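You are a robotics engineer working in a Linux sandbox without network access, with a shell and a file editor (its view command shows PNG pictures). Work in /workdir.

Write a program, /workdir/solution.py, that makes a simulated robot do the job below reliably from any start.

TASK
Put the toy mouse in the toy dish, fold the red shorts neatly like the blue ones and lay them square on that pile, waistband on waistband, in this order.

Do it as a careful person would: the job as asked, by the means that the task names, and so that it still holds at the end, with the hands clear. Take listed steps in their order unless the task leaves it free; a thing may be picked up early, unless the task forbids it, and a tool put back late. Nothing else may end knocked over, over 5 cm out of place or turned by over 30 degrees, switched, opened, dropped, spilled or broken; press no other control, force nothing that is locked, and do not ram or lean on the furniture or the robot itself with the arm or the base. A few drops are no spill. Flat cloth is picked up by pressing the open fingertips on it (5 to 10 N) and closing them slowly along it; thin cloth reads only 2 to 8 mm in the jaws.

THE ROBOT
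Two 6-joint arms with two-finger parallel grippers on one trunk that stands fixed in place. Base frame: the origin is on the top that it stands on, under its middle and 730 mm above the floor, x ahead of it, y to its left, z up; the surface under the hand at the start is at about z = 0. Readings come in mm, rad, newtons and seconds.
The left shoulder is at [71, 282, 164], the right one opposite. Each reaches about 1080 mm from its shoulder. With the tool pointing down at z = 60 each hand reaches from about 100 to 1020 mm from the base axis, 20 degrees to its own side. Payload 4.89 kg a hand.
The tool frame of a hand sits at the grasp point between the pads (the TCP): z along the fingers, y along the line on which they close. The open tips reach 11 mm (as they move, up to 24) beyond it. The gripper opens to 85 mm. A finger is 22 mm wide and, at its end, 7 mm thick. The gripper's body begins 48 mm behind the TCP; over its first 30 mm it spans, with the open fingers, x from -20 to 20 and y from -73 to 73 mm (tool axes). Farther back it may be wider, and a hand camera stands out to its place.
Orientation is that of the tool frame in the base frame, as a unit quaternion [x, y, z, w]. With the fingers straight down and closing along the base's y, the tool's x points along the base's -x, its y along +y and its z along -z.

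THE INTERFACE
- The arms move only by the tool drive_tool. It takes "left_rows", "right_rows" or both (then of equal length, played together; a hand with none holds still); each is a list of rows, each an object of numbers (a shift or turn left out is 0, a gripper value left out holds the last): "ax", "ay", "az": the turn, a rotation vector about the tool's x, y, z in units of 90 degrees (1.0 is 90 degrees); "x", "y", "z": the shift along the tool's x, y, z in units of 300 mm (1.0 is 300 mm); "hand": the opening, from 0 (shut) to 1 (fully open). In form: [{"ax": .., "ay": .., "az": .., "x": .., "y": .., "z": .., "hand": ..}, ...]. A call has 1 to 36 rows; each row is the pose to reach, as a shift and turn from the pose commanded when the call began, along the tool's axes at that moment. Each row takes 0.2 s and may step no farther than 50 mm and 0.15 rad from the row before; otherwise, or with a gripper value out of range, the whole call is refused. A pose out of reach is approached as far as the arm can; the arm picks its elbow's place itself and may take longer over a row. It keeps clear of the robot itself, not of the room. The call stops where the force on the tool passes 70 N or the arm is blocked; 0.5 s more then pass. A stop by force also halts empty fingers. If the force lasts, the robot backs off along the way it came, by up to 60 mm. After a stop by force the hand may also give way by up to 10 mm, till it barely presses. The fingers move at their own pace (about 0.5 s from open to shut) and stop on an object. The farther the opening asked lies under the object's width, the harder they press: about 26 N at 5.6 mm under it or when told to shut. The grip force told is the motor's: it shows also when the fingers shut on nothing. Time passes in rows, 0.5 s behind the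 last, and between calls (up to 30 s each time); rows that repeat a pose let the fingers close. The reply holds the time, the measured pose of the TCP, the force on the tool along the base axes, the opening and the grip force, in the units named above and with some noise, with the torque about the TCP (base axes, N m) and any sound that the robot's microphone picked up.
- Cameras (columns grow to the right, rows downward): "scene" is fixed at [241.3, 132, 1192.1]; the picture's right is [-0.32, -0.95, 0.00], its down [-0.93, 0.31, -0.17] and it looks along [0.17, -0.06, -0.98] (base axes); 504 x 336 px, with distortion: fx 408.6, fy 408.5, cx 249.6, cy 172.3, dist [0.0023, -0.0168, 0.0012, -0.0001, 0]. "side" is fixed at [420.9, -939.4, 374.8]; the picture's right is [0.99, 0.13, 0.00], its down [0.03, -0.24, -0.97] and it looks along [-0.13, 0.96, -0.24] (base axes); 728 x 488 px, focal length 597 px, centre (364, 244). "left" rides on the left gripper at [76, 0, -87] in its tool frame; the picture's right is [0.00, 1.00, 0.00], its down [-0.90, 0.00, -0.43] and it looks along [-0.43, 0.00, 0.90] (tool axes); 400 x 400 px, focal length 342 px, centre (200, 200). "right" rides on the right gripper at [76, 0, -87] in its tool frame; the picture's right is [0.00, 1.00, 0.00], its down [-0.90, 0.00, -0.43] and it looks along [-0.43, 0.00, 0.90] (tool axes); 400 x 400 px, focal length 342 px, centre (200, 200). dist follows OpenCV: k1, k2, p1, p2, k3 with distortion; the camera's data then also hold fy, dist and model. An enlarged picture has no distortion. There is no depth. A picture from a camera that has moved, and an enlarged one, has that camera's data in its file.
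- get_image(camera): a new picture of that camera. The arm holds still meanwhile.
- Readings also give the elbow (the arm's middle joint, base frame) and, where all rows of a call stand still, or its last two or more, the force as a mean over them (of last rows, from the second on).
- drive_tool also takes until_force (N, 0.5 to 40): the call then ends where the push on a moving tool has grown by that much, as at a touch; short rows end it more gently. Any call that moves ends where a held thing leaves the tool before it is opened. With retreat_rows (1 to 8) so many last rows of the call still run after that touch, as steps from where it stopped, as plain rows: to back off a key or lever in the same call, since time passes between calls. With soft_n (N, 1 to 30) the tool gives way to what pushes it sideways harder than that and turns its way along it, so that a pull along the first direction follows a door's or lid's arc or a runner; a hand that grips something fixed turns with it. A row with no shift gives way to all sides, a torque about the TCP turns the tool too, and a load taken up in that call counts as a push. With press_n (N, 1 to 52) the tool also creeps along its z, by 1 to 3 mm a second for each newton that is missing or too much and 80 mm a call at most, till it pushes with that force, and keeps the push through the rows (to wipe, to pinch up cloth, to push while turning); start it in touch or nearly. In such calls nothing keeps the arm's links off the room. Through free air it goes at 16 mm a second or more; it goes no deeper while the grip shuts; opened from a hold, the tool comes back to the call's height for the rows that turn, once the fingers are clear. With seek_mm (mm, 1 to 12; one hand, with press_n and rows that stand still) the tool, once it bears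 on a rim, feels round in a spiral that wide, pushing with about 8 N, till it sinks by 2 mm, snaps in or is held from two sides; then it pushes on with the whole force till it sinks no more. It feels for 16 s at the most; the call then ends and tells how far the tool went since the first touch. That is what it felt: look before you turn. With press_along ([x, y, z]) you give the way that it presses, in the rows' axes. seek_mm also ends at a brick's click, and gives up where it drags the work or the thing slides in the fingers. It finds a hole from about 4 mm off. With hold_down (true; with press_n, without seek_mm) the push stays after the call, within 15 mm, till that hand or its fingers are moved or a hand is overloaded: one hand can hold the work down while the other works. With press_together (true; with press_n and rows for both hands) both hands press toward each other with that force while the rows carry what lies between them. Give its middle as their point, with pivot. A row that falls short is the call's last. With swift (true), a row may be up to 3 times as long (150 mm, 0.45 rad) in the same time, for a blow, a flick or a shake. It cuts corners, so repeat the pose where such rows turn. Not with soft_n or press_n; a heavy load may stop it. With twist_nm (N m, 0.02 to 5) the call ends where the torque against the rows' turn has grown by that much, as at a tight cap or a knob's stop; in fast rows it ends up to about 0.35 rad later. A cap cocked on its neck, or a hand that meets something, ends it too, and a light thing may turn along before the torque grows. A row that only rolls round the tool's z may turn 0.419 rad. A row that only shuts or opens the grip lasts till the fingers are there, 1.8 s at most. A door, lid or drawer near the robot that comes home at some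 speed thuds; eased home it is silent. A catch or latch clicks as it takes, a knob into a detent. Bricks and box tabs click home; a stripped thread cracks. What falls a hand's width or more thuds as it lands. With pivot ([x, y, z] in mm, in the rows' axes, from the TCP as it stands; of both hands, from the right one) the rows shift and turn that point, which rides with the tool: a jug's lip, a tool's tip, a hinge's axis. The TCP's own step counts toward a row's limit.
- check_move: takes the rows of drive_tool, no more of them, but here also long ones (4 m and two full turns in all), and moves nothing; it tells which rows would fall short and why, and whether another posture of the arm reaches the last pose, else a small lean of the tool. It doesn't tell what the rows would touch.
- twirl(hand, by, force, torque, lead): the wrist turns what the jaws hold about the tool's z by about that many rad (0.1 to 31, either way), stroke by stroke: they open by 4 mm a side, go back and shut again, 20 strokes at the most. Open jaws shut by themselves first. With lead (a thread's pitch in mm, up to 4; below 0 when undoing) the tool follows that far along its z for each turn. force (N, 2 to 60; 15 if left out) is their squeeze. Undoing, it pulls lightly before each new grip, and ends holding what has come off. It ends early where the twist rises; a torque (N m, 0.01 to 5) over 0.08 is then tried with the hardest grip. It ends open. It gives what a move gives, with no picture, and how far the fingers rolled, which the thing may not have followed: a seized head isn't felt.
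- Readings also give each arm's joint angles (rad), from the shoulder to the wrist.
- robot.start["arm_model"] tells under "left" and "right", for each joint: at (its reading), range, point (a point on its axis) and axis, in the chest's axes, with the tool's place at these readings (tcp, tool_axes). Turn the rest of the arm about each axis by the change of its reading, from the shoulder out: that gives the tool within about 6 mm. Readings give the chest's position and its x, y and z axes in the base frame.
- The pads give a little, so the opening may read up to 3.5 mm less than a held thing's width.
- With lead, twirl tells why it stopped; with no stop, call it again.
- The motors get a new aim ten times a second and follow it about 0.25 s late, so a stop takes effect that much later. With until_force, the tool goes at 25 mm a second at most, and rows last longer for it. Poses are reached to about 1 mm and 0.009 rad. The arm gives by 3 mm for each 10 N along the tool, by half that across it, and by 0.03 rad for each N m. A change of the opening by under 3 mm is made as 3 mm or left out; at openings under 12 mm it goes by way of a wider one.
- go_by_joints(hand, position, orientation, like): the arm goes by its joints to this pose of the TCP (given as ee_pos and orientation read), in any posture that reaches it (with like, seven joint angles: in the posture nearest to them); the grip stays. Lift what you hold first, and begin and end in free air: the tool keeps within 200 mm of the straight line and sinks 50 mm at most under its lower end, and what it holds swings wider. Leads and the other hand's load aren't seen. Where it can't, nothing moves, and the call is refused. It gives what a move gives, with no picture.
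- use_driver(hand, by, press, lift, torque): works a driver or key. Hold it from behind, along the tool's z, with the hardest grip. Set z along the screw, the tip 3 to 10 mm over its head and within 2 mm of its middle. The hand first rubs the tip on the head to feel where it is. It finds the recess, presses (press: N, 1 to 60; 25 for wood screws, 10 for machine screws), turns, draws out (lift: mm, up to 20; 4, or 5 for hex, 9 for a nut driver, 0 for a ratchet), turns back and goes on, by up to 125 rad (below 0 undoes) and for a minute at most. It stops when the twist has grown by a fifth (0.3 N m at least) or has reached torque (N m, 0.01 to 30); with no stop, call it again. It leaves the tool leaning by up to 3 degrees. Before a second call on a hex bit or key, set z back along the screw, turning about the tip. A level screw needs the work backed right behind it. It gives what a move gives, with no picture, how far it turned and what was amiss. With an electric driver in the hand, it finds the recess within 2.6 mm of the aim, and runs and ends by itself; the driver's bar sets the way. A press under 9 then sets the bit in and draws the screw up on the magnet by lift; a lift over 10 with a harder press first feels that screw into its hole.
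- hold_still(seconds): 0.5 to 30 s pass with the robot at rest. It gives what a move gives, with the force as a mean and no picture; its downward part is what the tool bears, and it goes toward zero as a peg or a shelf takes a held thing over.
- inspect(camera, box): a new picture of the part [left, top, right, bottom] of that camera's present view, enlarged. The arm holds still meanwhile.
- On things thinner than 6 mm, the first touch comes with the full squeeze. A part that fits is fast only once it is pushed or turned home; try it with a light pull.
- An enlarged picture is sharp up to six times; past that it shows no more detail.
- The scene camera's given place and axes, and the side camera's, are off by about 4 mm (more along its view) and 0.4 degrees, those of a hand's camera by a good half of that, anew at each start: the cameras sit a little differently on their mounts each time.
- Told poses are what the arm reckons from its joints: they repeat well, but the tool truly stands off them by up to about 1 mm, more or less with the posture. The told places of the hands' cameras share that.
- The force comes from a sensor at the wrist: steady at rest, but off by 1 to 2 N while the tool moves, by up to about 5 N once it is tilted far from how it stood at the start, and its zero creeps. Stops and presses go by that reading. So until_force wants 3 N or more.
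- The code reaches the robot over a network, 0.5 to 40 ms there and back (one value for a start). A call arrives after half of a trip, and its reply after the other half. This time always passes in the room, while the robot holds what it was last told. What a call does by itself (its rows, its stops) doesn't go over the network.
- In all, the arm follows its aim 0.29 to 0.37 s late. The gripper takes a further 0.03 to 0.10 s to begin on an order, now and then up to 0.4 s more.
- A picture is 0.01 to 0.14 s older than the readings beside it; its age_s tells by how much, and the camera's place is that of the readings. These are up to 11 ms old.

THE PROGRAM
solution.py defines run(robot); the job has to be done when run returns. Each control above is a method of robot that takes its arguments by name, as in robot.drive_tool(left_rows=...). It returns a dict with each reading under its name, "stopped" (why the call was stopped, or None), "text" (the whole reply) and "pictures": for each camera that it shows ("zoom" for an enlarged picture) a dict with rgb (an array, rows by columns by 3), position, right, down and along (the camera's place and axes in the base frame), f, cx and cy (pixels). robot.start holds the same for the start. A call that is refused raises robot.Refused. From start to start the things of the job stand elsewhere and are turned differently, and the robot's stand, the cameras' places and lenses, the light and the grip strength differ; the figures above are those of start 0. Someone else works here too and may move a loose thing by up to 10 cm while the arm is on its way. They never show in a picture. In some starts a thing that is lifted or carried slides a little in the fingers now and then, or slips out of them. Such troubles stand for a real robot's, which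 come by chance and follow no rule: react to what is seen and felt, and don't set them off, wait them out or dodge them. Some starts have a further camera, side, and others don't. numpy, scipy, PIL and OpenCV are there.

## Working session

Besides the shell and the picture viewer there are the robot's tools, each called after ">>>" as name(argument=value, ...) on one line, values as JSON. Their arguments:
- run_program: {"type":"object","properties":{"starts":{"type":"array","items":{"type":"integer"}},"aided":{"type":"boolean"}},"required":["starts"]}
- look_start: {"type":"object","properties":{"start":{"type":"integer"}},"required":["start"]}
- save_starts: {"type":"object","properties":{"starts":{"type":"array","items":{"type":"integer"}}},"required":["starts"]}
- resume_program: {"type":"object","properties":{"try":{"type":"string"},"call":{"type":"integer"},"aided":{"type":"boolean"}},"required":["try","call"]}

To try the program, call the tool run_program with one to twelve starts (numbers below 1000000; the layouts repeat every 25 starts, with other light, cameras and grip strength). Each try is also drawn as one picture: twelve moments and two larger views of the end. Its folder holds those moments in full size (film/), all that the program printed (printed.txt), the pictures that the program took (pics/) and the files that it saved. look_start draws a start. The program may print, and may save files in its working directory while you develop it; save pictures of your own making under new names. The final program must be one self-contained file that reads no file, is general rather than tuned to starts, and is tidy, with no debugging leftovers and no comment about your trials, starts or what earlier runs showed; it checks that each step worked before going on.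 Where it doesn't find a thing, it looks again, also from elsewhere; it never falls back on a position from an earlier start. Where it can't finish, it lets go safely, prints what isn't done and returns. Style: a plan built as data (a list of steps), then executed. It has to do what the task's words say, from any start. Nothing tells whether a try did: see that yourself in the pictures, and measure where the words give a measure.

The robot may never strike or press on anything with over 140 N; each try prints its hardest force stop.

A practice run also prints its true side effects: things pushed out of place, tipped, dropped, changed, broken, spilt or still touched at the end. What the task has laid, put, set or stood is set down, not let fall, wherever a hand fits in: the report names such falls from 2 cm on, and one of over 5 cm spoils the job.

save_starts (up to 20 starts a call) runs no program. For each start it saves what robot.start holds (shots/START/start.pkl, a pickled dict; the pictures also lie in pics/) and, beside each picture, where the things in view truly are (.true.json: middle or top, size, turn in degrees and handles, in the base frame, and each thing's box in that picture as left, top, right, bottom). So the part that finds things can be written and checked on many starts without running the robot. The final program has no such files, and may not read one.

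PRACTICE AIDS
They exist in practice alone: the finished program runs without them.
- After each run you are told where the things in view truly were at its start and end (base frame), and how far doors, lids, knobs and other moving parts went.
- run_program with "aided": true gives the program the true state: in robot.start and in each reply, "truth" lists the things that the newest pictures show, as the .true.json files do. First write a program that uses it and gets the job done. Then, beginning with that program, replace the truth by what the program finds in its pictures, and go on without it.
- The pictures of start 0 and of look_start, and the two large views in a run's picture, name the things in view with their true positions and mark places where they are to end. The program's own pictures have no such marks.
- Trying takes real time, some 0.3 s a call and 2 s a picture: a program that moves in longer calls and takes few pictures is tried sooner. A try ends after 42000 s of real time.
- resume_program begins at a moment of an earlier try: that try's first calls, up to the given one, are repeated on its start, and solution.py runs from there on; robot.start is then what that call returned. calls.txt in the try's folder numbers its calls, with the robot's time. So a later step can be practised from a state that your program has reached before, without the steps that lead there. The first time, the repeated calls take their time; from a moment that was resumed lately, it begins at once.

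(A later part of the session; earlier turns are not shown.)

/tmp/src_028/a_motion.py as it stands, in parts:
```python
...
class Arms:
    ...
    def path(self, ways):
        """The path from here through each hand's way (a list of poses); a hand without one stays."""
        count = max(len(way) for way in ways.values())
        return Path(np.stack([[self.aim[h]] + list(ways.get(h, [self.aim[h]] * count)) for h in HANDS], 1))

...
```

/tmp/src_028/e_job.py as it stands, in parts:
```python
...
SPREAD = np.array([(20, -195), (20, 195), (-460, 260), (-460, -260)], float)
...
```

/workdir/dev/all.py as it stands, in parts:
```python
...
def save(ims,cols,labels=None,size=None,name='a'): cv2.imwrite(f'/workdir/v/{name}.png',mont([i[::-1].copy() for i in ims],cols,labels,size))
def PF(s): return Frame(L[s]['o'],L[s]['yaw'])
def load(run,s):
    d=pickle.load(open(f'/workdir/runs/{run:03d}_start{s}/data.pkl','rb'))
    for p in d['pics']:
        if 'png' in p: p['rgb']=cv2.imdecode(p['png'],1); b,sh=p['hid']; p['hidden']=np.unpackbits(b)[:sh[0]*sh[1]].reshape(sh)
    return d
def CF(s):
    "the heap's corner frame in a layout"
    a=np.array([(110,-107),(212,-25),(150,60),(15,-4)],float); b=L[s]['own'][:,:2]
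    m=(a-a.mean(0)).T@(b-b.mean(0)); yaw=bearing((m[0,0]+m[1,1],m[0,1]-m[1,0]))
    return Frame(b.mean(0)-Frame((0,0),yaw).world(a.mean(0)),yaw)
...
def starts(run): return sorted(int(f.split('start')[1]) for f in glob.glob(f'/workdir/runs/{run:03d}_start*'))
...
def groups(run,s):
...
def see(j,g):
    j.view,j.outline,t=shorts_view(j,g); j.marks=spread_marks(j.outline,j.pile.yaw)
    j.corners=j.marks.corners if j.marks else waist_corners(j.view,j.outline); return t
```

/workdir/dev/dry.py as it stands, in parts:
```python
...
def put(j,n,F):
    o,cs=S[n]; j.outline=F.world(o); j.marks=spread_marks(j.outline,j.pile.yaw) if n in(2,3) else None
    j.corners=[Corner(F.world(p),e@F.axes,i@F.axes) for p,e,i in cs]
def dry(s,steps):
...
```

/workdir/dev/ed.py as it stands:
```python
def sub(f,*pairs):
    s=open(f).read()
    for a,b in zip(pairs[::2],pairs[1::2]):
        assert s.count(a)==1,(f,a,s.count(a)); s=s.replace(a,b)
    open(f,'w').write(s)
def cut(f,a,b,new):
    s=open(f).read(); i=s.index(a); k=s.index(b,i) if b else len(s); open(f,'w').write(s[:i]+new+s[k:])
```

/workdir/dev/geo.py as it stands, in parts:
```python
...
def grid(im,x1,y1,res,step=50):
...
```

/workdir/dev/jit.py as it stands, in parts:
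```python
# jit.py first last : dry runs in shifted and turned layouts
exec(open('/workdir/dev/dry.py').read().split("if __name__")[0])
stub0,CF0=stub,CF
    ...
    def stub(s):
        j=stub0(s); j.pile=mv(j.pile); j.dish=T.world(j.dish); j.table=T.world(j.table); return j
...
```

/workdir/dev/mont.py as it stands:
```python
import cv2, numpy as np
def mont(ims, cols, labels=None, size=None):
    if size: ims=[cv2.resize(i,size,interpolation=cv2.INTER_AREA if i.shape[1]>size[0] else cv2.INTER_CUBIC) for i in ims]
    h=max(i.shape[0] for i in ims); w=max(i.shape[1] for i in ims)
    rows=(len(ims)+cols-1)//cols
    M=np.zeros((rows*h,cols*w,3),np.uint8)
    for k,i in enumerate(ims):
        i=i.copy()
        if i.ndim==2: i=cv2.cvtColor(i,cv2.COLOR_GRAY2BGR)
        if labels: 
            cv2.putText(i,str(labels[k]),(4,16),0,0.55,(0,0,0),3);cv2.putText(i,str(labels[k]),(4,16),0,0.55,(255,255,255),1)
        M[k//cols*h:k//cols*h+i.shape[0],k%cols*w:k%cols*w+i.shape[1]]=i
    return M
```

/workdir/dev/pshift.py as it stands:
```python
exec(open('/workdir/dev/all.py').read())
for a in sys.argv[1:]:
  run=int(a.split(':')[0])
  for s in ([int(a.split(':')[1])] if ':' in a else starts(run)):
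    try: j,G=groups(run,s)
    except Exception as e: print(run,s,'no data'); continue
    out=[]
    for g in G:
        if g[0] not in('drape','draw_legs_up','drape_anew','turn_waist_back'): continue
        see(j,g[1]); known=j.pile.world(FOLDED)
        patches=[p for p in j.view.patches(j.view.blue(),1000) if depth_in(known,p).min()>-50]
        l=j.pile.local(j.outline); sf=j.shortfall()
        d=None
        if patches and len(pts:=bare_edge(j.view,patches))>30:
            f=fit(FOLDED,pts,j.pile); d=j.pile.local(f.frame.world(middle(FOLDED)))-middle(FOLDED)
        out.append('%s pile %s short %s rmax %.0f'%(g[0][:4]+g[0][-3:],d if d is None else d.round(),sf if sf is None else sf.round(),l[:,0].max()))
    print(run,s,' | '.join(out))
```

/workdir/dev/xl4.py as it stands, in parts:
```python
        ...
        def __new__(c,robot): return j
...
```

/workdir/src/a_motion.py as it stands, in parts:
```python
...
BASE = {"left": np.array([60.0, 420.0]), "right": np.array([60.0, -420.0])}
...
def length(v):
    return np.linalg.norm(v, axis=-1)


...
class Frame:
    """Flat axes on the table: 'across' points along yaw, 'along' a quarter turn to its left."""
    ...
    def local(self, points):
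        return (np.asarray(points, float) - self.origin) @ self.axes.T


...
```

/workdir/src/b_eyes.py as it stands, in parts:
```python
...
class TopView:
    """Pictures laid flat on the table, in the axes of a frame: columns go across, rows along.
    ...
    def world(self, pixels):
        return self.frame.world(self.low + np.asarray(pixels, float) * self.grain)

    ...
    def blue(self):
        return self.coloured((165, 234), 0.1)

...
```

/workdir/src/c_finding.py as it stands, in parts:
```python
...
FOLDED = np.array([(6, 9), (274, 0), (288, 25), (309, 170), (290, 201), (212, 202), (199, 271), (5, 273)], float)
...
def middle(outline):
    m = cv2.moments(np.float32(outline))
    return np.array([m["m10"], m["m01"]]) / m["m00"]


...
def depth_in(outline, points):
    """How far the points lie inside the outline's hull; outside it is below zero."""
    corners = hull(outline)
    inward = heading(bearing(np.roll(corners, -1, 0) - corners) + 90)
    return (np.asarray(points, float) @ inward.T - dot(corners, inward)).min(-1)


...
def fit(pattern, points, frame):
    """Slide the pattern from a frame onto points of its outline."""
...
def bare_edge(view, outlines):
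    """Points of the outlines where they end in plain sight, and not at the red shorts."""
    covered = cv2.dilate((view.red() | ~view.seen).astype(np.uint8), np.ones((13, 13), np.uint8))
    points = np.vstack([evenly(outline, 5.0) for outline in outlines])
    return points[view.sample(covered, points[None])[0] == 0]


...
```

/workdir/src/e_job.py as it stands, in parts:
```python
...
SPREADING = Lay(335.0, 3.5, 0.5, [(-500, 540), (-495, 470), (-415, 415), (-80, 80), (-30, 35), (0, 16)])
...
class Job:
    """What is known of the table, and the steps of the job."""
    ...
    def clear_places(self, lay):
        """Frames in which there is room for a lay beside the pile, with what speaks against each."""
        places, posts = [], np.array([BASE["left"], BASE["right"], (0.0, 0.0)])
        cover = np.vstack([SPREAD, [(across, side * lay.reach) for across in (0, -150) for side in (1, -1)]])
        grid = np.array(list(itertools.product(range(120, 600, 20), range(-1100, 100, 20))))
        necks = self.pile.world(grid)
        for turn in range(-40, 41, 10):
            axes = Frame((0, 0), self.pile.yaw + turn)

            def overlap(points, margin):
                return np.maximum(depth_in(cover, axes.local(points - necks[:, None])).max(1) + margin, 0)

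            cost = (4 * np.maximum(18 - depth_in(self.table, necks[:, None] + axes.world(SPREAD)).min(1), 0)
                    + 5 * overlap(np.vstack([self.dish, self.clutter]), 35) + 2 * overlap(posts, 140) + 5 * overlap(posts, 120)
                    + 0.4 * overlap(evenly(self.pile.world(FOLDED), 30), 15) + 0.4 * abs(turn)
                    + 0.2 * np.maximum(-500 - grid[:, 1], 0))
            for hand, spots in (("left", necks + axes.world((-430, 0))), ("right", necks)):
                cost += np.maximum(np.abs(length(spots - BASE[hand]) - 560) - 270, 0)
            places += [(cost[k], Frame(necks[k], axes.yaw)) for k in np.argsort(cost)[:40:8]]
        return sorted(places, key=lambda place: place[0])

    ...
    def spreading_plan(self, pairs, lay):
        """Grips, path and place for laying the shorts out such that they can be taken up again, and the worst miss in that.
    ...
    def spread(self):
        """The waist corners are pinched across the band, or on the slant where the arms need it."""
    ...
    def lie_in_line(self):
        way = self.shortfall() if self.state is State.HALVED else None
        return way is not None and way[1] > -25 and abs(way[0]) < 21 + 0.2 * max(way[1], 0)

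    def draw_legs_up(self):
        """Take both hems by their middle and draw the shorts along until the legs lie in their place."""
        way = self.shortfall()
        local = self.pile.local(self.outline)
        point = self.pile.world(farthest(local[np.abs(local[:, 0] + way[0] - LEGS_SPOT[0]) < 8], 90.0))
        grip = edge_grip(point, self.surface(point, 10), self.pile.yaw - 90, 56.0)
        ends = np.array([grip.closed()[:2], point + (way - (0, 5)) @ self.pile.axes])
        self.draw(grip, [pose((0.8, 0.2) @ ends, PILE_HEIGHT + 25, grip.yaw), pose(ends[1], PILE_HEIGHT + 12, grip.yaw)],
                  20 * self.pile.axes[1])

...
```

```bash
cd /workdir; cat dev/last.py; FROM=2 PX=330 python3 dev/last.py 4 63:216; awk '/STEP drape/{f=1} f' runs/063_start216/log.txt | grep -v "look\|picture\|enlarged" | head -70 | cut -c1-190
```

```text
# last.py cols RUN_START.. : the last look of each of these tries
exec(open('/workdir/dev/all.py').read())
cols=int(sys.argv[1]); px=int(os.environ.get('PX',min(360,1800//cols))); ims=[];lab=[]
for a in sys.argv[2:]:
    for f in sorted(glob.glob('/workdir/runs/%03d_start%s'%(int(a.split(':')[0]),a.split(':')[1] if ':' in a else '*'))):
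        run,s=map(int,f.split('/')[-1].split('_start')); d=load(run,s); j=Job.__new__(Job); j.pile=Frame(*d['pile']); G=[]
        for p in d['pics']:
            if 'look_at_shorts' not in p['by']: continue
            if 'judge' not in p['by']: G.append([p])
            elif p['f']>400: G[-1].insert(0,p)
            else: G[-1].append(p)
        for n,g in list(enumerate(G))[int(os.environ.get('FROM',-1)):int(os.environ.get('TO',999))]:
            try: t=see(j,g)
            except IndexError: continue
            o=j.pile.local(j.outline); o=np.vstack([o,[(0,0),(317,278)]]) if (depth_in([(0,0),(317,0),(317,278),(0,278)],o)>50).any() else o
            c=(o.min(0)+o.max(0))/2; half=np.ptp(o,axis=0).max()/2+15
            v=TopView(g,Frame(j.pile.world(c),j.pile.yaw-90),half,j.relief,2*half/px); im=img(v); im[~v.seen]//=2
            draw(im,v,j.pile.world([(0,0),(317,0),(317,278),(0,278)]),(255,255,255))
            for q in j.corners: draw(im,v,[q.point+25*q.inward,q.point,q.point+50*q.edge],(0,255,255),False)
            if t:
                for q in t['own_corners']: mark(im,v,q[:2],r=3)
                mark(im,v,t['neck'][:2],(255,255,0),3)
            ims.append(im); lab.append(f"{run}/{s}:{n}")
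save(ims,cols,lab,(px,px))
if os.environ.get('TAGS'):
    ims=ims[-1:];lab=lab[-1:]
    for p in d['pics']:
        if 'tag' in p: ims.append(p['rgb'][::-1,:,::-1][:,:]); lab.append(p['tag'])
    save(ims,cols,lab,(px,px))
STEP drape
red: own [[-99, -238, 2], [-9, 229, 43], [425, 83, 19], [344, -261, 19]] neck [390, -101, 6] top 58.0 open 0.89
101 t161.6(868) travel<take<drape_by  | l [366, 328, 110, 42, 0, 0] F[0.2 0.2 0.5] o74.3 | r [639, 26, 108, -138, 0, 0] F[0.  0.8 0.1] o54.0
102 t162.9(869) approach<take<drape_by  | l [367, 327, 35, 42, 0, 0] F[-0.5  1.   0. ] o74.3 | r [639, 26, 38, -138, 0, 0] F[0.7 0.1 0.3] o54.0
103 t164.7(887) approach<take<drape_by stopped in row 4 (left hand): the force on the tool changed  | l [368, 329, 18, 42, 0, 0] F[-2.6  0.5  0.8] o75.2 | r [639, 26, 15, -138, 0, 0] F[ 0.6 
red: own [[-99, -238, 2], [-10, 231, 42], [424, 83, 19], [344, -261, 19]] neck [390, -101, 6] top 56.0 open 0.89
red: own [[-99, -238, 2], [-10, 231, 42], [424, 83, 19], [344, -261, 19]] neck [390, -101, 6] top 56.0 open 0.89
106 t165.8(907) pinch<pinched<take  | l [368, 328, 18, 42, 0, 0] F[-2.1  3.6  4.1] o75.6 | r [639, 26, 9, -138, 0, 0] F[ 1.1 -0.1 -0.6] o54.0
107 t166.9(926) pinch<pinched<take  | l [368, 328, 17, 42, 1, 0] F[-1.2  4.2  6.3] o76.0 | r [639, 26, 2, -138, 0, 0] F[ 0.8 -0.2  0.4] o54.0
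108 t168.0(944) pinch<pinched<take  | l [368, 328, 17, 42, 1, 0] F[-0.7  3.8  6.1] o76.0 | r [639, 26, 0, -138, 0, 0] F[-1.1 -0.8  6.2] o54.5
109 t171.3(1006) pinch<pinched<take  | l [367, 328, 14, 42, 0, 0] F[0.  0.5 1.1] o17.2 | r [639, 26, 4, -138, 0, 0] F[-0.9  0.   7.4] o15.5
110 t172.8(1029) pinch<pinched<take  | l [367, 328, 39, 42, 0, 0] F[-0.1 -0.1 -1.2] o0.0 | r [639, 26, 25, -138, 0, 0] F[ 0.2  0.6 -0.8] o7.1
111 t173.6(1046) pinch_anew<take<drape_by  | l [368, 328, 23, 42, 0, 0] F[-0.3 -0.1 -0.3] o0.0 | r [639, 26, 25, -138, 0, 0] F[ 0.1  0.4 -1. ] o7.1
112 t174.9(1072) grip<pinch_anew<take  | l [367, 328, 22, 42, 0, 0] F[-0.5  0.2  0. ] o74.1 | r [639, 26, 25, -138, 0, 0] F[ 0.   0.4 -1. ] o7.1
113 t175.8(1088) pinch_anew<take<drape_by  | l [367, 328, 52, 42, 0, 0] F[-0.3  0.3 -0.4] o74.1 | r [639, 26, 25, -138, 0, 0] F[ 0.1  0.4 -0.9] o7.1
114 t176.7(1102) approach<pinch_anew<take  | l [367, 328, 35, 42, 0, 0] F[-0.1  0.4 -0.5] o74.1 | r [639, 26, 25, -138, 0, 0] F[ 0.1  0.4 -0.9] o7.1
115 t178.5(1133) approach<pinch_anew<take stopped in row 4 (left hand): the force on the tool changed  | l [367, 330, 16, 43, 0, 0] F[-2.   0.4 -0.5] o74.1 | r [639, 26, 25, -138, 0, 0] F[ 0
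116 t179.6(1151) pinch<pinched<pinch_anew  | l [366, 329, 12, 42, 0, 0] F[-1.6  0.4  0.1] o74.1 | r [639, 26, 25, -138, 0, 0] F[ 0.   0.5 -0.9] o7.1
117 t180.7(1171) pinch<pinched<pinch_anew  | l [367, 329, 8, 42, 0, 0] F[-1.5  1.4  1.1] o74.1 | r [639, 26, 25, -138, 0, 0] F[ 0.1  0.4 -1. ] o7.1
118 t181.8(1187) pinch<pinched<pinch_anew  | l [366, 329, 5, 42, 0, 0] F[-1.3  0.6  1.6] o74.1 | r [639, 26, 25, -138, 0, 0] F[ 0.3  0.2 -1. ] o7.1
119 t182.8(1202) pinch<pinched<pinch_anew  | l [367, 329, 4, 42, 0, 0] F[-1.9  0.6  3.4] o74.3 | r [639, 26, 25, -138, 0, 0] F[-0.1  0.2 -0.8] o7.1
RELEASE ('left', 'right') [74.3, 7.1] span 408
120 t184.1(1221) grip<release<release  | l [367, 328, 4, 42, 0, 0] F[-0.5  0.4  4.2] o44.0 | r [639, 26, 25, -138, 0, 0] F[ 0.5  0.  -0.4] o46.1
121 t186.1(1237) release<release<put_back  | l [367, 329, 72, 42, 0, 0] F[ 0.4  1.1 -1.2] o46.8 | r [639, 27, 95, -138, 0, 0] F[ 0.1 -0.4 -1.1] o46.1
red: own [[-97, -240, 6], [-15, 217, 31], [416, 63, 19], [354, -245, 20]] neck [390, -96, 29] top 53.0 open 0.85
red: own [[-97, -240, 6], [-15, 217, 31], [416, 63, 19], [354, -245, 20]] neck [390, -96, 29] top 53.0 open 0.85
red: own [[-97, -240, 6], [-15, 217, 31], [416, 63, 19], [354, -245, 20]] neck [390, -96, 29] top 53.0 open 0.85
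STEP drape
red: own [[-97, -240, 6], [-15, 217, 31], [416, 63, 19], [354, -245, 20]] neck [390, -96, 29] top 53.0 open 0.85
134 t205.9(1274) travel<take<drape_by  | l [402, 357, 140, 35, 0, 0] F[-0.4  0.1  0.2] o50.4 | r [638, 23, 106, -145, -1, 0] F[ 0.7  0.2 -0.1] o54.0
135 t207.0(1276) approach<take<drape_by  | l [402, 357, 71, 35, 0, 0] F[-0.2 -0.4 -0.2] o50.4 | r [639, 22, 35, -145, -1, 0] F[ 0.7 -0.8  0.1] o54.0
136 t209.3(1291) approach<take<drape_by  | l [402, 357, 31, 35, 0, 0] F[-0.5 -0.2  2.7] o50.4 | r [639, 23, -1, -145, 0, 0] F[-0.5 -0.8  7.8] o54.7
red: own [[-116, -225, 6], [-9, 227, 31], [413, 51, 19], [335, -254, 20]] neck [379, -106, 27] top 53.0 open 0.85
red: own [[-116, -225, 6], [-9, 227, 31], [413, 51, 19], [335, -254, 20]] neck [379, -106, 27] top 53.0 open 0.85
139 t210.4(1314) pinch<pinched<take  | l [402, 357, 31, 35, 0, 0] F[ 0.2 -0.2  5.4] o50.8 | r [639, 22, 0, -145, 0, 0] F[ 0.6 -0.8  6.9] o54.7
140 t213.9(1376) pinch<pinched<take  | l [402, 357, 31, 36, 0, 0] F[-1.1  3.   5.4] o13.2 | r [639, 23, 4, -145, 0, 0] F[1.1 1.  6.2] o15.3
141 t215.3(1405) pinch<pinched<take  | l [401, 357, 53, 35, 0, 0] F[ 0.  -0.8 -1.5] o2.4 | r [638, 23, 25, -145, -1, 0] F[ 0.   0.7 -1.6] o5.2
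142 t216.2(1421) pinch_anew<take<drape_by  | l [401, 357, 37, 35, 0, 0] F[-0.7  0.3 -0.1] o2.4 | r [638, 23, 25, -145, -1, 0] F[-0.4  0.5 -1.6] o5.2
143 t217.5(1445) grip<pinch_anew<take  | l [401, 357, 36, 35, 0, 0] F[-0.7  0.3 -0.1] o50.4 | r [638, 23, 25, -145, -1, 0] F[-0.1  0.6 -1.5] o5.2
144 t218.4(1458) pinch_anew<take<drape_by  | l [402, 357, 66, 35, 0, 0] F[-1.2  0.  -1. ] o50.4 | r [638, 23, 25, -145, -1, 0] F[-0.2  0.7 -1.4] o5.2
145 t219.3(1471) approach<pinch_anew<take  | l [401, 357, 70, 35, 0, 0] F[-0.8 -0.5 -1.1] o50.4 | r [638, 23, 25, -145, -1, 0] F[-0.2  0.7 -1.5] o5.2
146 t221.5(1510) approach<pinch_anew<take  | l [402, 357, 31, 35, 0, 0] F[-0.9  0.2  2.3] o50.4 | r [638, 23, 25, -145, -1, 0] F[-0.1  0.8 -1.5] o5.2
147 t222.6(1532) pinch<pinched<pinch_anew  | l [403, 357, 30, 35, 0, 0] F[-1.1  1.1  6.3] o51.2 | r [638, 23, 25, -145, -1, 0] F[-0.1  0.6 -1.4] o5.2
148 t229.1(1652) pinch<pinched<pinch_anew  | l [402, 358, 29, 35, 0, 0] F[-3.1  3.6  7.6] o14.0 | r [638, 23, 25, -145, -1, 0] F[-0.4  0.7 -1.5] o5.2
149 t230.6(1679) pinch<pinched<pinch_anew  | l [401, 357, 52, 35, 0, 0] F[-0.4 -0.3 -1.3] o2.0 | r [638, 23, 25, -145, -1, 0] F[-0.3  0.5 -1.4] o5.2
150 t231.4(1693) pinch_anew<take<drape_by  | l [402, 357, 35, 35, 0, 0] F[-1.1 -0.5 -0.2] o2.0 | r [638, 23, 25, -145, -1, 0] F[-0.1  0.3 -1.5] o5.2
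151 t232.7(1712) grip<pinch_anew<take  | l [402, 357, 35, 35, 0, 0] F[-0.5 -0.6 -0.8] o50.4 | r [638, 23, 25, -145, -1, 0] F[-0.2  0.3 -1.5] o5.2
152 t233.6(1725) pinch_anew<take<drape_by  | l [402, 356, 65, 35, 0, 0] F[-0.5  0.6 -1.3] o50.4 | r [638, 23, 25, -145, -1, 0] F[-0.1  0.5 -1.5] o5.2
153 t234.5(1738) approach<pinch_anew<take  | l [401, 357, 70, 35, 0, 0] F[-0.7 -0.2 -1. ] o50.4 | r [638, 23, 25, -145, -1, 0] F[-0.2  0.1 -1.6] o5.2
154 t236.7(1781) approach<pinch_anew<take  | l [401, 357, 31, 35, 0, 0] F[-0.3  0.   0. ] o50.4 | r [638, 23, 25, -145, -1, 0] F[-0.4  0.5 -1.4] o5.2
155 t237.8(1800) pinch<pinched<pinch_anew  | l [401, 357, 28, 35, 0, 0] F[-1.6  1.1  5. ] o50.8 | r [638, 23, 25, -145, -1, 0] F[-0.2  0.4 -1.3] o5.2
156 t244.9(1917) pinch<pinched<pinch_anew  | l [401, 357, 16, 35, 0, 0] F[-4.6  2.7  5.9] o14.0 | r [638, 23, 25, -145, -1, 0] F[-0.3  0.6 -1.4] o5.2
157 t246.4(1940) pinch<pinched<pinch_anew  | l [401, 356, 39, 35, 0, 0] F[-1.   0.2 -1.2] o1.5 | r [638, 23, 25, -145, -1, 0] F[-0.3  0.4 -1.2] o5.2
158 t249.4(1976) hang_and_lay<drape_by<drape  | l [528, 393, 353, 17, 0, 0] F[-0.8 -0.6 -2.3] o1.5 | r [646, 11, 352, -163, 0, 0] F[ 0.   0.4 -2.1] o5.2
159 t254.7(2036) hang_and_lay<drape_by<drape  | l [542, 431, 44, -39, 0, 0] F[-0.6 -1.3 -0.3] o1.5 | r [285, 107, 14, 142, 0, 0] F[ 1.3 -0.2  1.4] o5.2
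RELEASE ('left', 'right') [1.5, 5.2] span 414
160 t255.8(2049) grip<release<release  | l [542, 431, 44, -39, 0, 0] F[-0.7 -0.5  0. ] o32.3 | r [286, 107, 12, 142, 0, 0] F[ 0.3 -0.1  0.3] o32.1
161 t257.1(2062) release<release<hang_and_lay  | l [542, 431, 114, -39, 0, 0] F[-0.9 -0.1 -0.5] o32.3 | r [285, 106, 83, 142, 0, 0] F[ 0.  -0.3 -0.8] o32.1
red: own [[174, -41, 1], [257, 166, 34], [172, -241, 25], [138, -297, 2]] neck [-7, -219, 16] top 78.0 open 0.52
STEP drape_anew
red: own [[166, -39, 1], [249, 168, 34], [162, -239, 25], [128, -294, 2]] neck [-17, -216, 16] top 78.0 open 0.52
168 t270.4(2081) travel<take<drape_by  | l [556, 426, 139, 136, 6, -6] F[-0.9  0.3 -0.6] o54.5 | r [262, 136, 108, 136, 6, -6] F[0.2 0.1 0.9] o44.0
169 t271.5(2083) approach<take<drape_by  | l [557, 426, 75, 136, 6, -6] F[-1.3  0.6  0.2] o54.5 | r [262, 135, 44, 136, 6, -6] F[ 0.5 -0.3  0.5] o44.0
170 t273.8(2095) approach<take<drape_by  | l [557, 426, 35, 136, 7, -7] F[-0.9 -0.3  0. ] o54.5 | r [263, 135, 4, 136, 7, -7] F[-0.2  0.2  1.4] o44.0
red: own [[166, -39, 1], [249, 168, 34], [162, -239, 25], [128, -294, 2]] neck [-17, -215, 11] top 78.0 open 0.52
red: own [[166, -39, 1], [249, 168, 34], [162, -239, 25], [128, -294, 2]] neck [-17, -215, 11] top 78.0 open 0.52
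173 t274.9(2109) pinch<pinched<take  | l [557, 425, 32, 136, 7, -7] F[-1.5  1.3  4.6] o54.7 | r [263, 135, 3, 136, 7, -7] F[-0.7 -1.7  3.8] o44.0
174 t276.0(2123) pinch<pinched<take  | l [557, 426, 32, 136, 7, -7] F[-2.3  0.1  6.5] o54.7 | r [263, 135, 3, 136, 7, -7] F[-1.2  0.   7. ] o44.4
175 t278.5(2157) pinch<pinched<take  | l [567, 416, 33, 136, 7, -7] F[-5.6  2.   6.1] o14.8 | r [270, 129, 4, 136, 7, -7] F[-1.9  1.5  7.8] o16.0
176 t280.0(2176) pinch<pinched<take  | l [573, 410, 56, 136, 7, -7] F[-1.1 -0.2 -0.7] o2.8 | r [276, 122, 26, 136, 7, -7] F[ 0.3  0.  -0.2] o6.0
```

View /workdir/v/a.png

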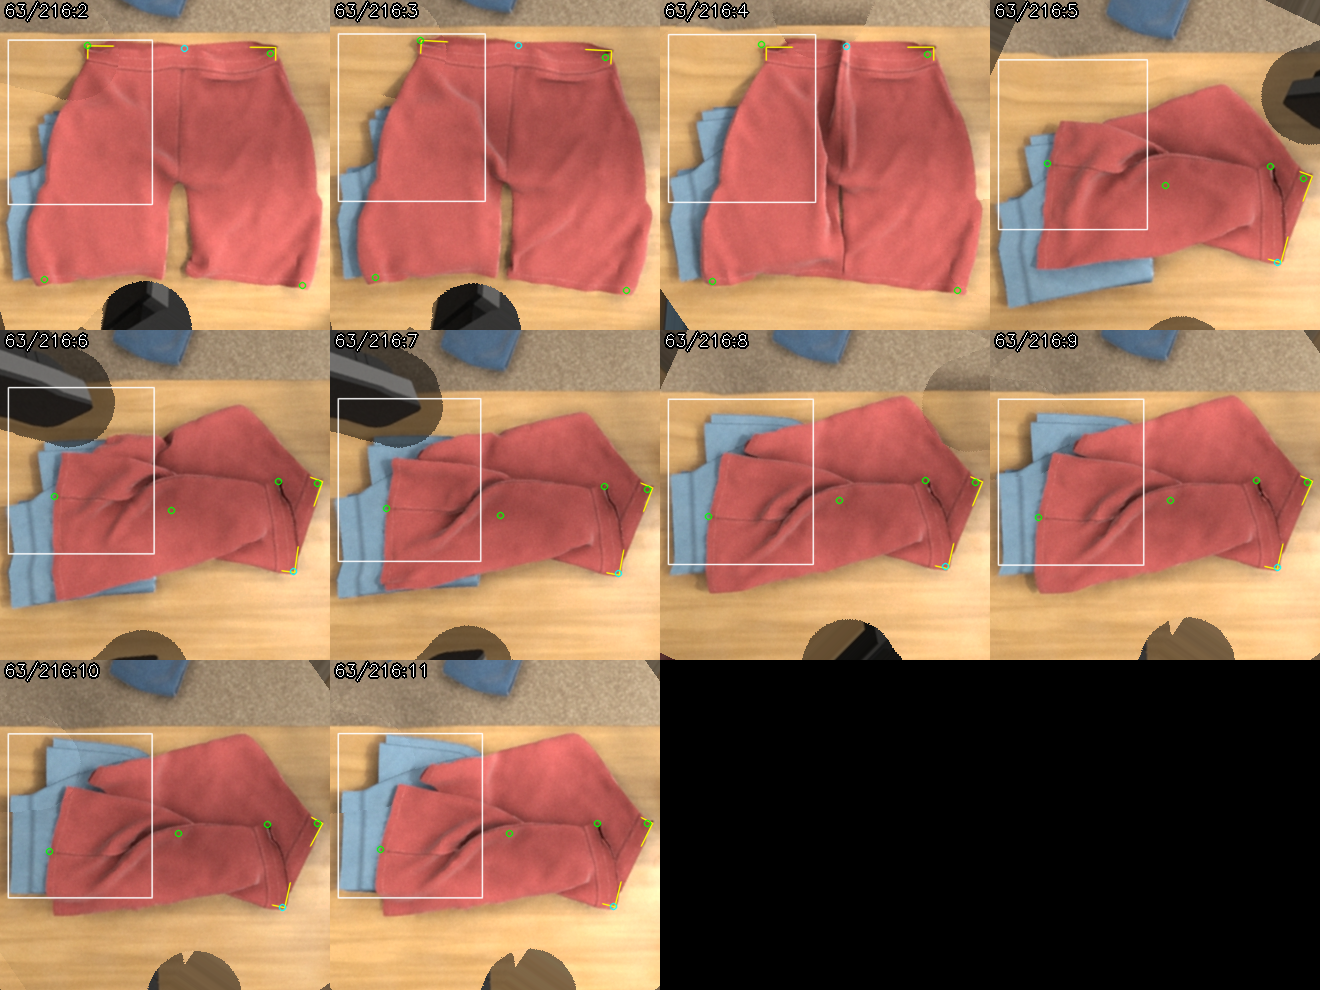

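```bash
cd /workdir && FROM=2 TO=8 PX=330 python3 dev/last.py 4 63:171 63:146; grep -n "RELEASE\|STEP" runs/063_start171/log.txt | head -20; python3 dev/pshift.py 63:171 63:146; cat dev/dry.py
```

```text
20:STEP move_mouse
51:STEP uncover
61:RELEASE ['left'] [2.8, 85.2] span 1210
70:STEP spread
93:RELEASE ('left', 'right') [2.5, 2.8] span 323
112:STEP spread
129:RELEASE ('left', 'right') [5.6, 4.3] span 327
148:STEP spread
165:RELEASE ('left', 'right') [5.9, 5.6] span 363
184:STEP close_legs
194:RELEASE ['left'] [2.5, 85.2] span 641
213:STEP drape
238:RELEASE ('left', 'right') [4.0, 6.8] span 409
249:STEP draw_legs_up
260:RELEASE ['left'] [4.7, 31.6] span 1650
275:STEP drape_anew
280:RELEASE ('left', 'right') [85.2, 31.6] span 1553
291:STEP drape_anew
296:RELEASE ('left', 'right') [85.2, 45.6] span 1553
307:STEP drape_anew
63 171 drapape pile [-4. -8.] short [  7. 170.] rmax 305 | draw_up pile [0. 1.] short [  3. -31.] rmax 309 | drapnew pile [ 0. -0.] short [  3. -31.] rmax 308 | drapnew pile [ 0. -0.] short [  3. -30.] rmax 308 | drapnew pile [0. 0.] short [  3. -30.] rmax 309 | drapnew pile [ 0. -0.] short [  3. -30.] rmax 309
63 146 drapape pile [ 2. -7.] short [  2. 179.] rmax 320 | draw_up pile [ 3. -3.] short [ -6. -18.] rmax 319
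# kinematic dry run of the cloth steps with outlines of a real try, moved into each layout
exec(open('/workdir/dev/all.py').read())
import time,traceback
class Fk(Fake):
    def drive_tool(s,**k):
        r=Fake.drive_tool(s,**k)
        for h in HANDS:
            r[h+'_ft_force']=[0,0,7. if 'press_n' in k else 0.]
            if r[h+'_opening']<1: r[h+'_opening']=s.st[h+'_opening']=5.
        return r
def samples():
    f='/workdir/dev/samples.pkl'
    if os.path.exists(f): return pickle.load(open(f,'rb'))
    j,G=groups(38,15); out=[]; F=CF(15)
    for n,(step,g,_) in enumerate(G):
        see(j,g); fr=F if n<2 else j.marks.frame if n<4 else j.pile
        out.append((fr.local(j.outline),[(fr.local(c.point),fr.axes@c.edge,fr.axes@c.inward) for c in j.corners]))
    pickle.dump(out,open(f,'wb')); return out
S=samples()
def put(j,n,F):
    o,cs=S[n]; j.outline=F.world(o); j.marks=spread_marks(j.outline,j.pile.yaw) if n in(2,3) else None
    j.corners=[Corner(F.world(p),e@F.axes,i@F.axes) for p,e,i in cs]
def dry(s,steps):
    j=stub(s); j.arms.robot.__class__=Fk; j.glance=lambda h:None; j.check_pile=lambda:None; j.overview=lambda:None; out=[]
    if s==21: j.table=j.pile.world([(426,271),(-480,300),(-500,-1240),(325,-1240)])
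    tk=j.pincher.take; fo=j.arms.follow; worst=[0]
    def take(g,p,*a,**k): out.append('w%.0f | %s m%.0f'%(worst[0],''.join(h[0] for h in g),p.miss)); worst[0]=0; return tk(g,p,*a,**k)
    def follow(p,*a,**k): worst[0]=max(worst[0],misses(np.array(p)[1:]).max()); return fo(p,*a,**k)
    j.pincher.take=take; j.arms.follow=follow; j.pincher.tauten=lambda lay: lay.taut
    hl=j.pincher.hang_and_lay
    def lay(frame,*a): j.laid=frame; return hl(frame,*a)
    j.pincher.hang_and_lay=lay; t=time.time()
    try: steps(j,s)
    except Exception as e: out.append('FAIL '+repr(e)[:70]+str([f.name for f in traceback.extract_tb(e.__traceback__)][2:]))
    print(s,*out,'w%.0f %.0fs'%(worst[0],time.time()-t),flush=True)
def whole(j,s):
    put(j,0,CF(s)); j.uncover(); put(j,1,CF(s)); j.spread(); F=Frame(j.laid.world((10,0)),j.laid.yaw)
    put(j,2,F); j.close_legs(); put(j,3,F); j.drape()
    sb=HEM_SPOT[1]-j.pile.local(j.laid.origin)[1]
    if sb>1: print('setback',sb,j.pile.local(F.origin),F.yaw-j.pile.yaw); put(j,4,Frame(j.pile.world((0,-sb)),j.pile.yaw)); print(j.lie_in_line(),j.legs_lie_on_pile()); j.draw_legs_up()
    put(j,4,j.pile); j.turn_waist()
if __name__=='__main__' and sys.argv[0].endswith('dry.py'):
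    for s in map(int,sys.argv[1:]): dry(s,whole)
```

View /workdir/v/a.png

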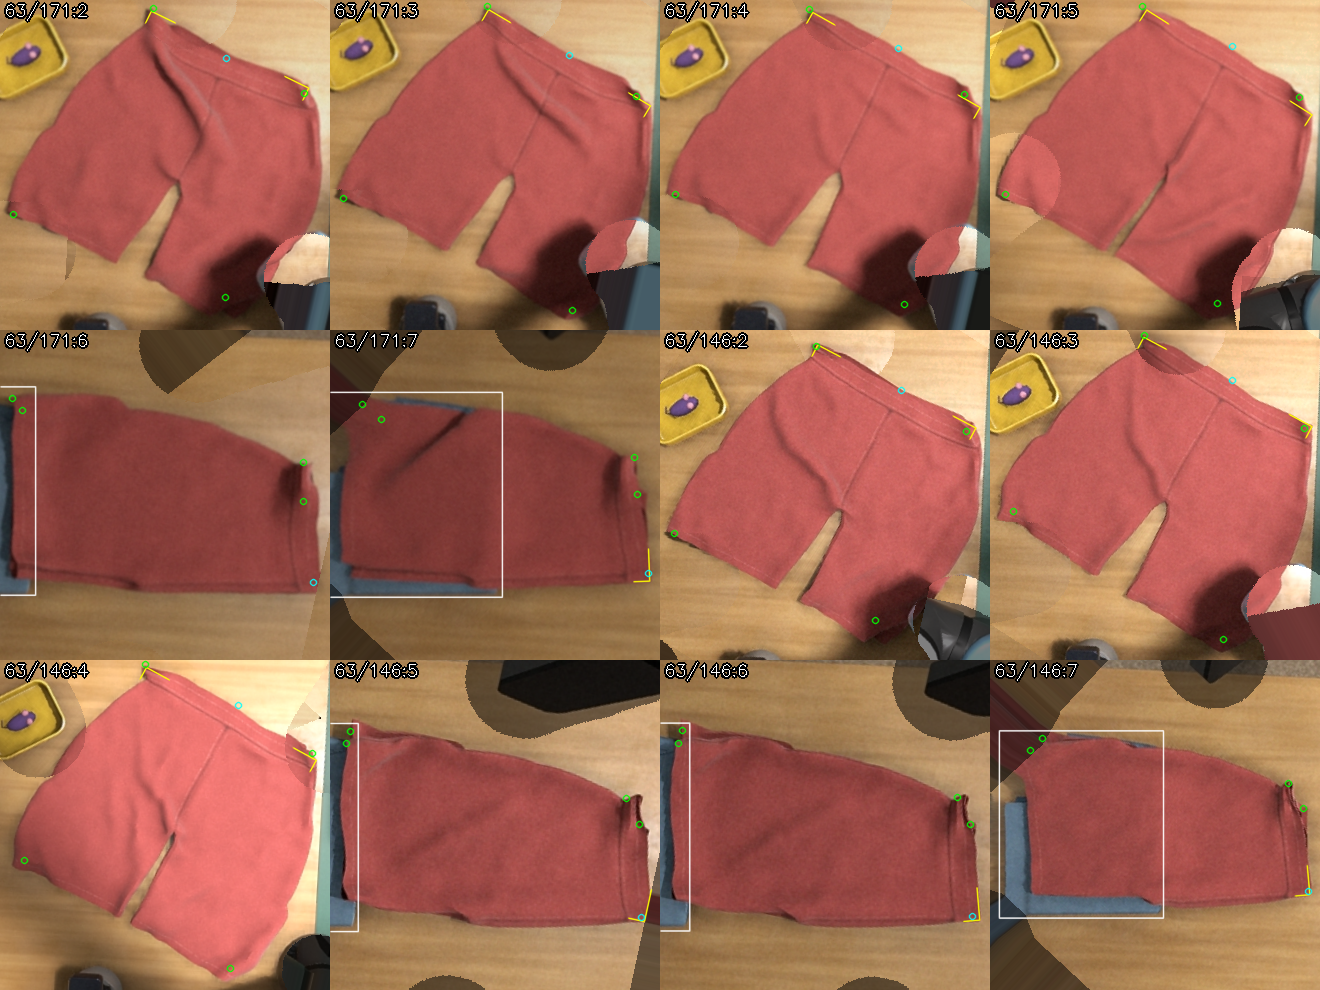

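```bash
cd /workdir && cat > dev/plc2.py <<'E'
exec(open('/workdir/dev/all.py').read())
import collections
R=collections.defaultdict(list)
for run in (50,51,52,53,54,57,63):
  for s in starts(run):
    try: j,G=groups(run,s)
    except Exception: continue
    for k,g in enumerate(G):
        if g[0]=='drape':
            try: see(j,G[k-1][1])
            except Exception: break
            if j.marks:
                P=PF(s%25); h=j.marks.frame.world(j.marks.hems.mean(0)+(25,0))
                R[s%25].append('%d'%-depth_in(P.world(FOLDED),h))
            break
for l in sorted(R): print(l,*R[l],end=' | ')
E
timeout 550 python3 dev/plc2.py
```

```text
0 264 | 1 368 | 3 240 269 | 4 235 223 | 5 228 215 199 | 6 219 | 7 163 200 | 8 277 | 9 301 277 | 10 260 | 11 256 250 | 13 216 | 14 145 241 | 15 211 | 16 99 26 | 17 268 | 18 290 233 | 20 184 190 | 21 888 870 851 | 22 277 274 300 | 23 275 273 | 24 324 271 | 
```

```bash
cd /workdir && python3 - <<'E'
import sys; sys.path.insert(0,'dev')
from ed import *
sub('src/e_job.py','(way - (0, 5))','(way - (0, 26))','way[1] > -25 and','way[1] > -32 and',
'''                    + 0.2 * np.maximum(-500 - grid[:, 1], 0))
            for hand, spots in (("left", necks + axes.world((-430, 0))), ("right", necks)):
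                cost += np.maximum(np.abs(length(spots - BASE[hand]) - 560) - 270, 0)
''','''                    + 0.2 * np.maximum(-500 - grid[:, 1], 0))
            for hand, spots in (("left", necks + axes.world((-430, 0))), ("right", necks)):  # where they are taken up again
                cost += np.maximum(np.abs(length(spots - BASE[hand]) - 560) - 270, 0)
                cost += 4 * np.maximum(depth_in(self.pile.world(FOLDED), spots) + 120, 0)
''')
E
cat > dev/plc3.py <<'E'
exec(open('/workdir/dev/dry.py').read())
ims=[];lab=[]
for a in sys.argv[1:]:
    s=int(a.split(':')[-1])%25; j=stub(s)
    if ':' in a: j.table=load(*map(int,a.split(':')))['table']
    put(j,1,CF(s)); got=[]
    j.lay_out=lambda pairs,lay:(got.append(j.spreading_plan(pairs,lay)),0)
    j.spread(); g,p,F,m=got[0]
    im=np.zeros((330,400,3),np.uint8); px=lambda P:np.int32(np.c_[(1100-np.array(P)[:,1])/5,(1300-np.array(P)[:,0])/5])
    for P,c in((j.table,(0,120,160)),(j.dish,(0,255,255)),(j.pile.world(FOLDED),(255,120,0)),(F.world(SPREAD),(0,0,255)),(F.world([(0,0),(-430,0)]),(0,0,255))): cv2.polylines(im,[px(P)],True,c)
    for b in px([BASE['left'],BASE['right'],(0,0)]): cv2.circle(im,tuple(b.tolist()),14,(200,200,200))
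    ims.append(im[::-1]); lab.append('%s m%.0f c%.0f'%(a,m,j.clear_places(SPREADING)[0][0]))
    print(a,j.pile.local(F.origin),round(F.yaw-j.pile.yaw),'hem',-depth_in(j.pile.world(FOLDED),F.world((-430,0))).round())
save(ims,4,lab)
E
ls -d runs/*start{2,12,16,19,41,44,66,69,91,94,116,119,141,144} 2>/dev/null | tail -30 | tr '\n' ' '; python3 dev/plc3.py 2 12 16 63:216 19
```

```text
runs/023_start12 runs/023_start19 runs/023_start2 runs/024_start19 runs/024_start2 runs/025_start12 runs/025_start2 runs/026_start12 runs/026_start2 runs/027_start12 runs/027_start2 runs/028_start2 runs/029_start2 runs/030_start12 runs/030_start2 runs/031_start12 runs/031_start2 runs/032_start16 runs/032_start2 runs/038_start16 runs/038_start2 runs/041_start2 runs/041_start44 runs/053_start66 2 [ 320. -140.] 0 hem 153.0
12 [ 420. -280.] 0 hem 289.0
16 [ 380. -180.] -10 hem 116.0
63:216 [ 380. -180.] -10 hem 116.0
19 [ 200. -260.] 0 hem 277.0
```

View /workdir/v/a.png

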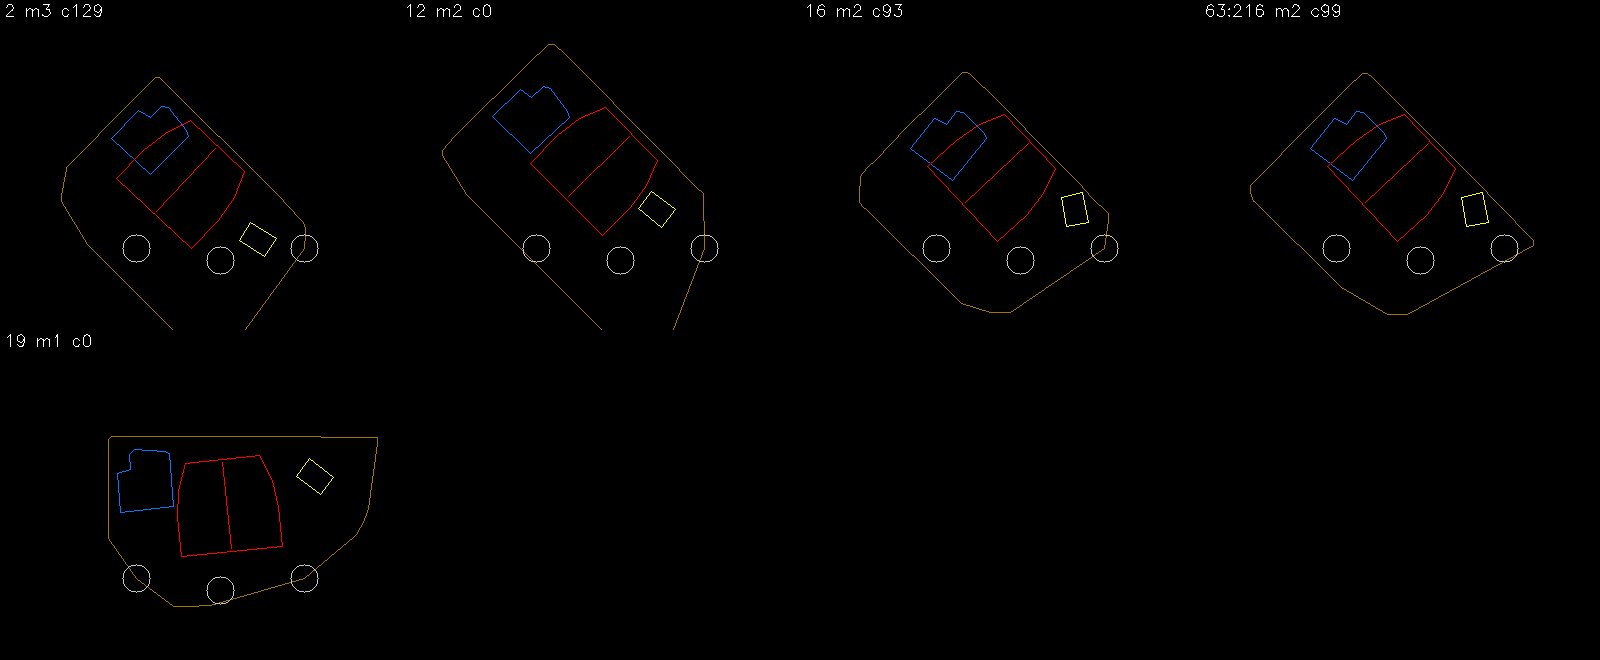

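```bash
cd /workdir && grep "pinch<\|approach" runs/062_start145/log.txt | head -12 | cut -c1-150; python3 - <<'E'
exec(open('/workdir/dev/all.py').read())
d=load(62,145); j=Job.__new__(Job); j.pile=Frame(*d['pile'])
for p in d['pics']:
    if 'look_at_shorts' in p['by'] and 'judge' not in p['by']:
        v=TopView([p],Frame(j.pile.world((150,100)),0),400,j.relief,1.0); known=j.pile.world(FOLDED)
        patches=[q for q in v.patches(v.blue(),1000) if depth_in(known,q).min()>-50]
        if patches:
            pts=bare_edge(v,patches); f=fit(FOLDED,pts,j.pile); print(p['call'],len(pts),j.pile.local(f.frame.world(middle(FOLDED)))-middle(FOLDED))
E
awk '/STEP drape_anew/{f=1} f' runs/056_start70/log.txt | grep "pinch<" | head -12 | cut -c1-110
```

```text
5 t187.1(892) approach<take<draw  | l [727, 518, 75, -138, -7, -6] F[ 0.4  0.4 -0.2] o70.5 | r [433, -635, 360, 45, 0, 0] F[ 0.4  0.5 -0.3] o32.5
6 t189.3(894) approach<take<draw  | l [727, 517, 36, -138, -8, -7] F[-0.3 -0.5 -0.1] o70.5 | r [433, -635, 360, 45, 0, 0] F[ 0.4  0.5 -0.1] o32.5
8 t190.3(899) pinch<pinched<take  | l [727, 517, 31, -138, -7, -7] F[ 0.  -0.7  2.8] o70.5 | r [433, -635, 360, 45, 0, 0] F[ 0.5  0.4 -0.2] o32.5
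9 t191.3(905) pinch<pinched<take  | l [727, 517, 30, -138, -7, -6] F[0.9 1.  5.1] o70.7 | r [433, -635, 360, 45, 0, 0] F[ 0.5  0.5 -0.2] o32.5
10 t193.6(929) pinch<pinched<take  | l [714, 505, 35, -138, -7, -7] F[2.2 3.3 5.5] o16.9 | r [433, -635, 360, 45, 0, 0] F[ 0.3  0.5 -0.1] o32.5
11 t194.9(945) pinch<pinched<take  | l [706, 498, 57, -138, -7, -7] F[ 0.5 -0.2 -1.6] o11.7 | r [433, -635, 360, 45, 0, 0] F[ 0.5  0.4 -0.2] o32.5
25 t212.8(999) approach<take<draw  | l [734, 518, 72, -138, -7, -6] F[ 0.1  0.  -0.6] o70.5 | r [433, -635, 360, 45, 0, 0] F[0.2 0.4 0.3] o32.5
26 t215.0(1003) approach<take<draw  | l [734, 518, 32, -138, -8, -7] F[0.4 0.6 0.1] o70.5 | r [433, -635, 360, 45, 0, 0] F[0.1 0.6 0.2] o32.5
28 t216.0(1013) pinch<pinched<take  | l [735, 518, 30, -138, -7, -7] F[ 1.6 -0.2  4.8] o70.7 | r [433, -635, 360, 45, 0, 0] F[0.2 0.3 0.3] o32.5
29 t218.2(1039) pinch<pinched<take  | l [720, 506, 35, -137, -7, -7] F[3.6 3.1 7.3] o17.2 | r [433, -635, 360, 45, 0, 0] F[0.2 0.4 0.2] o32.5
30 t219.6(1055) pinch<pinched<take  | l [713, 500, 55, -138, -8, -7] F[ 0.7  0.8 -0.5] o8.3 | r [433, -635, 360, 45, 0, 0] F[0.3 0.4 0.4] o32.5
44 t240.7(1124) approach<take<turn_by_the_ends  | l [349, 361, 47, 140, 3, -10] F[ 0.7  0.1 -0.9] o43.9 | r [471, 246, 48, -60, -4, 8] F[-0.3  0.5  0.
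3 68 [ 0.3 -2.1]
17 65 [-1.3 -5.7]
36 64 [ 0.  -6.4]
73 15 [-11.5  -2.1]
31 t324.4(1820) pinch<pinched<take  | l [635, 583, 32, 128, 11, -2] F[-1.3 -0.7  5.7] o54.7 | r [317, 345, 8, 
32 t325.4(1834) pinch<pinched<take  | l [635, 582, 32, 128, 11, -3] F[-3.5 -1.1  6.6] o54.7 | r [317, 345, 7, 
33 t327.3(1865) pinch<pinched<take  | l [643, 572, 35, 128, 12, -3] F[-2.1  1.7  4.7] o16.1 | r [323, 338, 9, 
34 t329.5(1906) pinch<pinched<take  | l [648, 564, 57, 128, 12, -3] F[-0.7 -0.4 -0.7] o3.6 | r [329, 330, 31, 
40 t336.8(1998) pinch<pinched<pinch_anew  | l [643, 576, 31, 128, 12, -3] F[-2.9 -2.7  2.9] o70.8 | r [329, 33
41 t337.9(2014) pinch<pinched<pinch_anew  | l [643, 576, 30, 128, 12, -3] F[-4.3 -2.   5.8] o71.3 | r [329, 33
42 t340.8(2060) pinch<pinched<pinch_anew  | l [655, 560, 34, 128, 12, -3] F[-2.6  2.1  6.1] o14.9 | r [329, 33
43 t343.0(2101) pinch<pinched<pinch_anew  | l [660, 553, 58, 128, 12, -3] F[-0.6 -1.4 -0.1] o4.1 | r [329, 330
59 t373.7(2313) pinch<pinched<take  | l [343, 329, 3, -38, 3, -11] F[-1.1  1.   7.5] o44.9 | r [462, 227, 0, 1
60 t375.8(2349) pinch<pinched<take  | l [351, 324, 4, -38, 3, -12] F[-2.   0.6  6.9] o16.8 | r [452, 241, 4, 1
61 t377.2(2375) pinch<pinched<take  | l [358, 318, 27, -38, 3, -12] F[-0.4  0.3 -0.4] o5.5 | r [447, 249, 26, 
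85 t423.7(2830) pinch<pinched<take  | l [675, 663, 32, -138, -8, -7] F[0.9 1.3 2.8] o44.4 | r [430, -636, 355,
```

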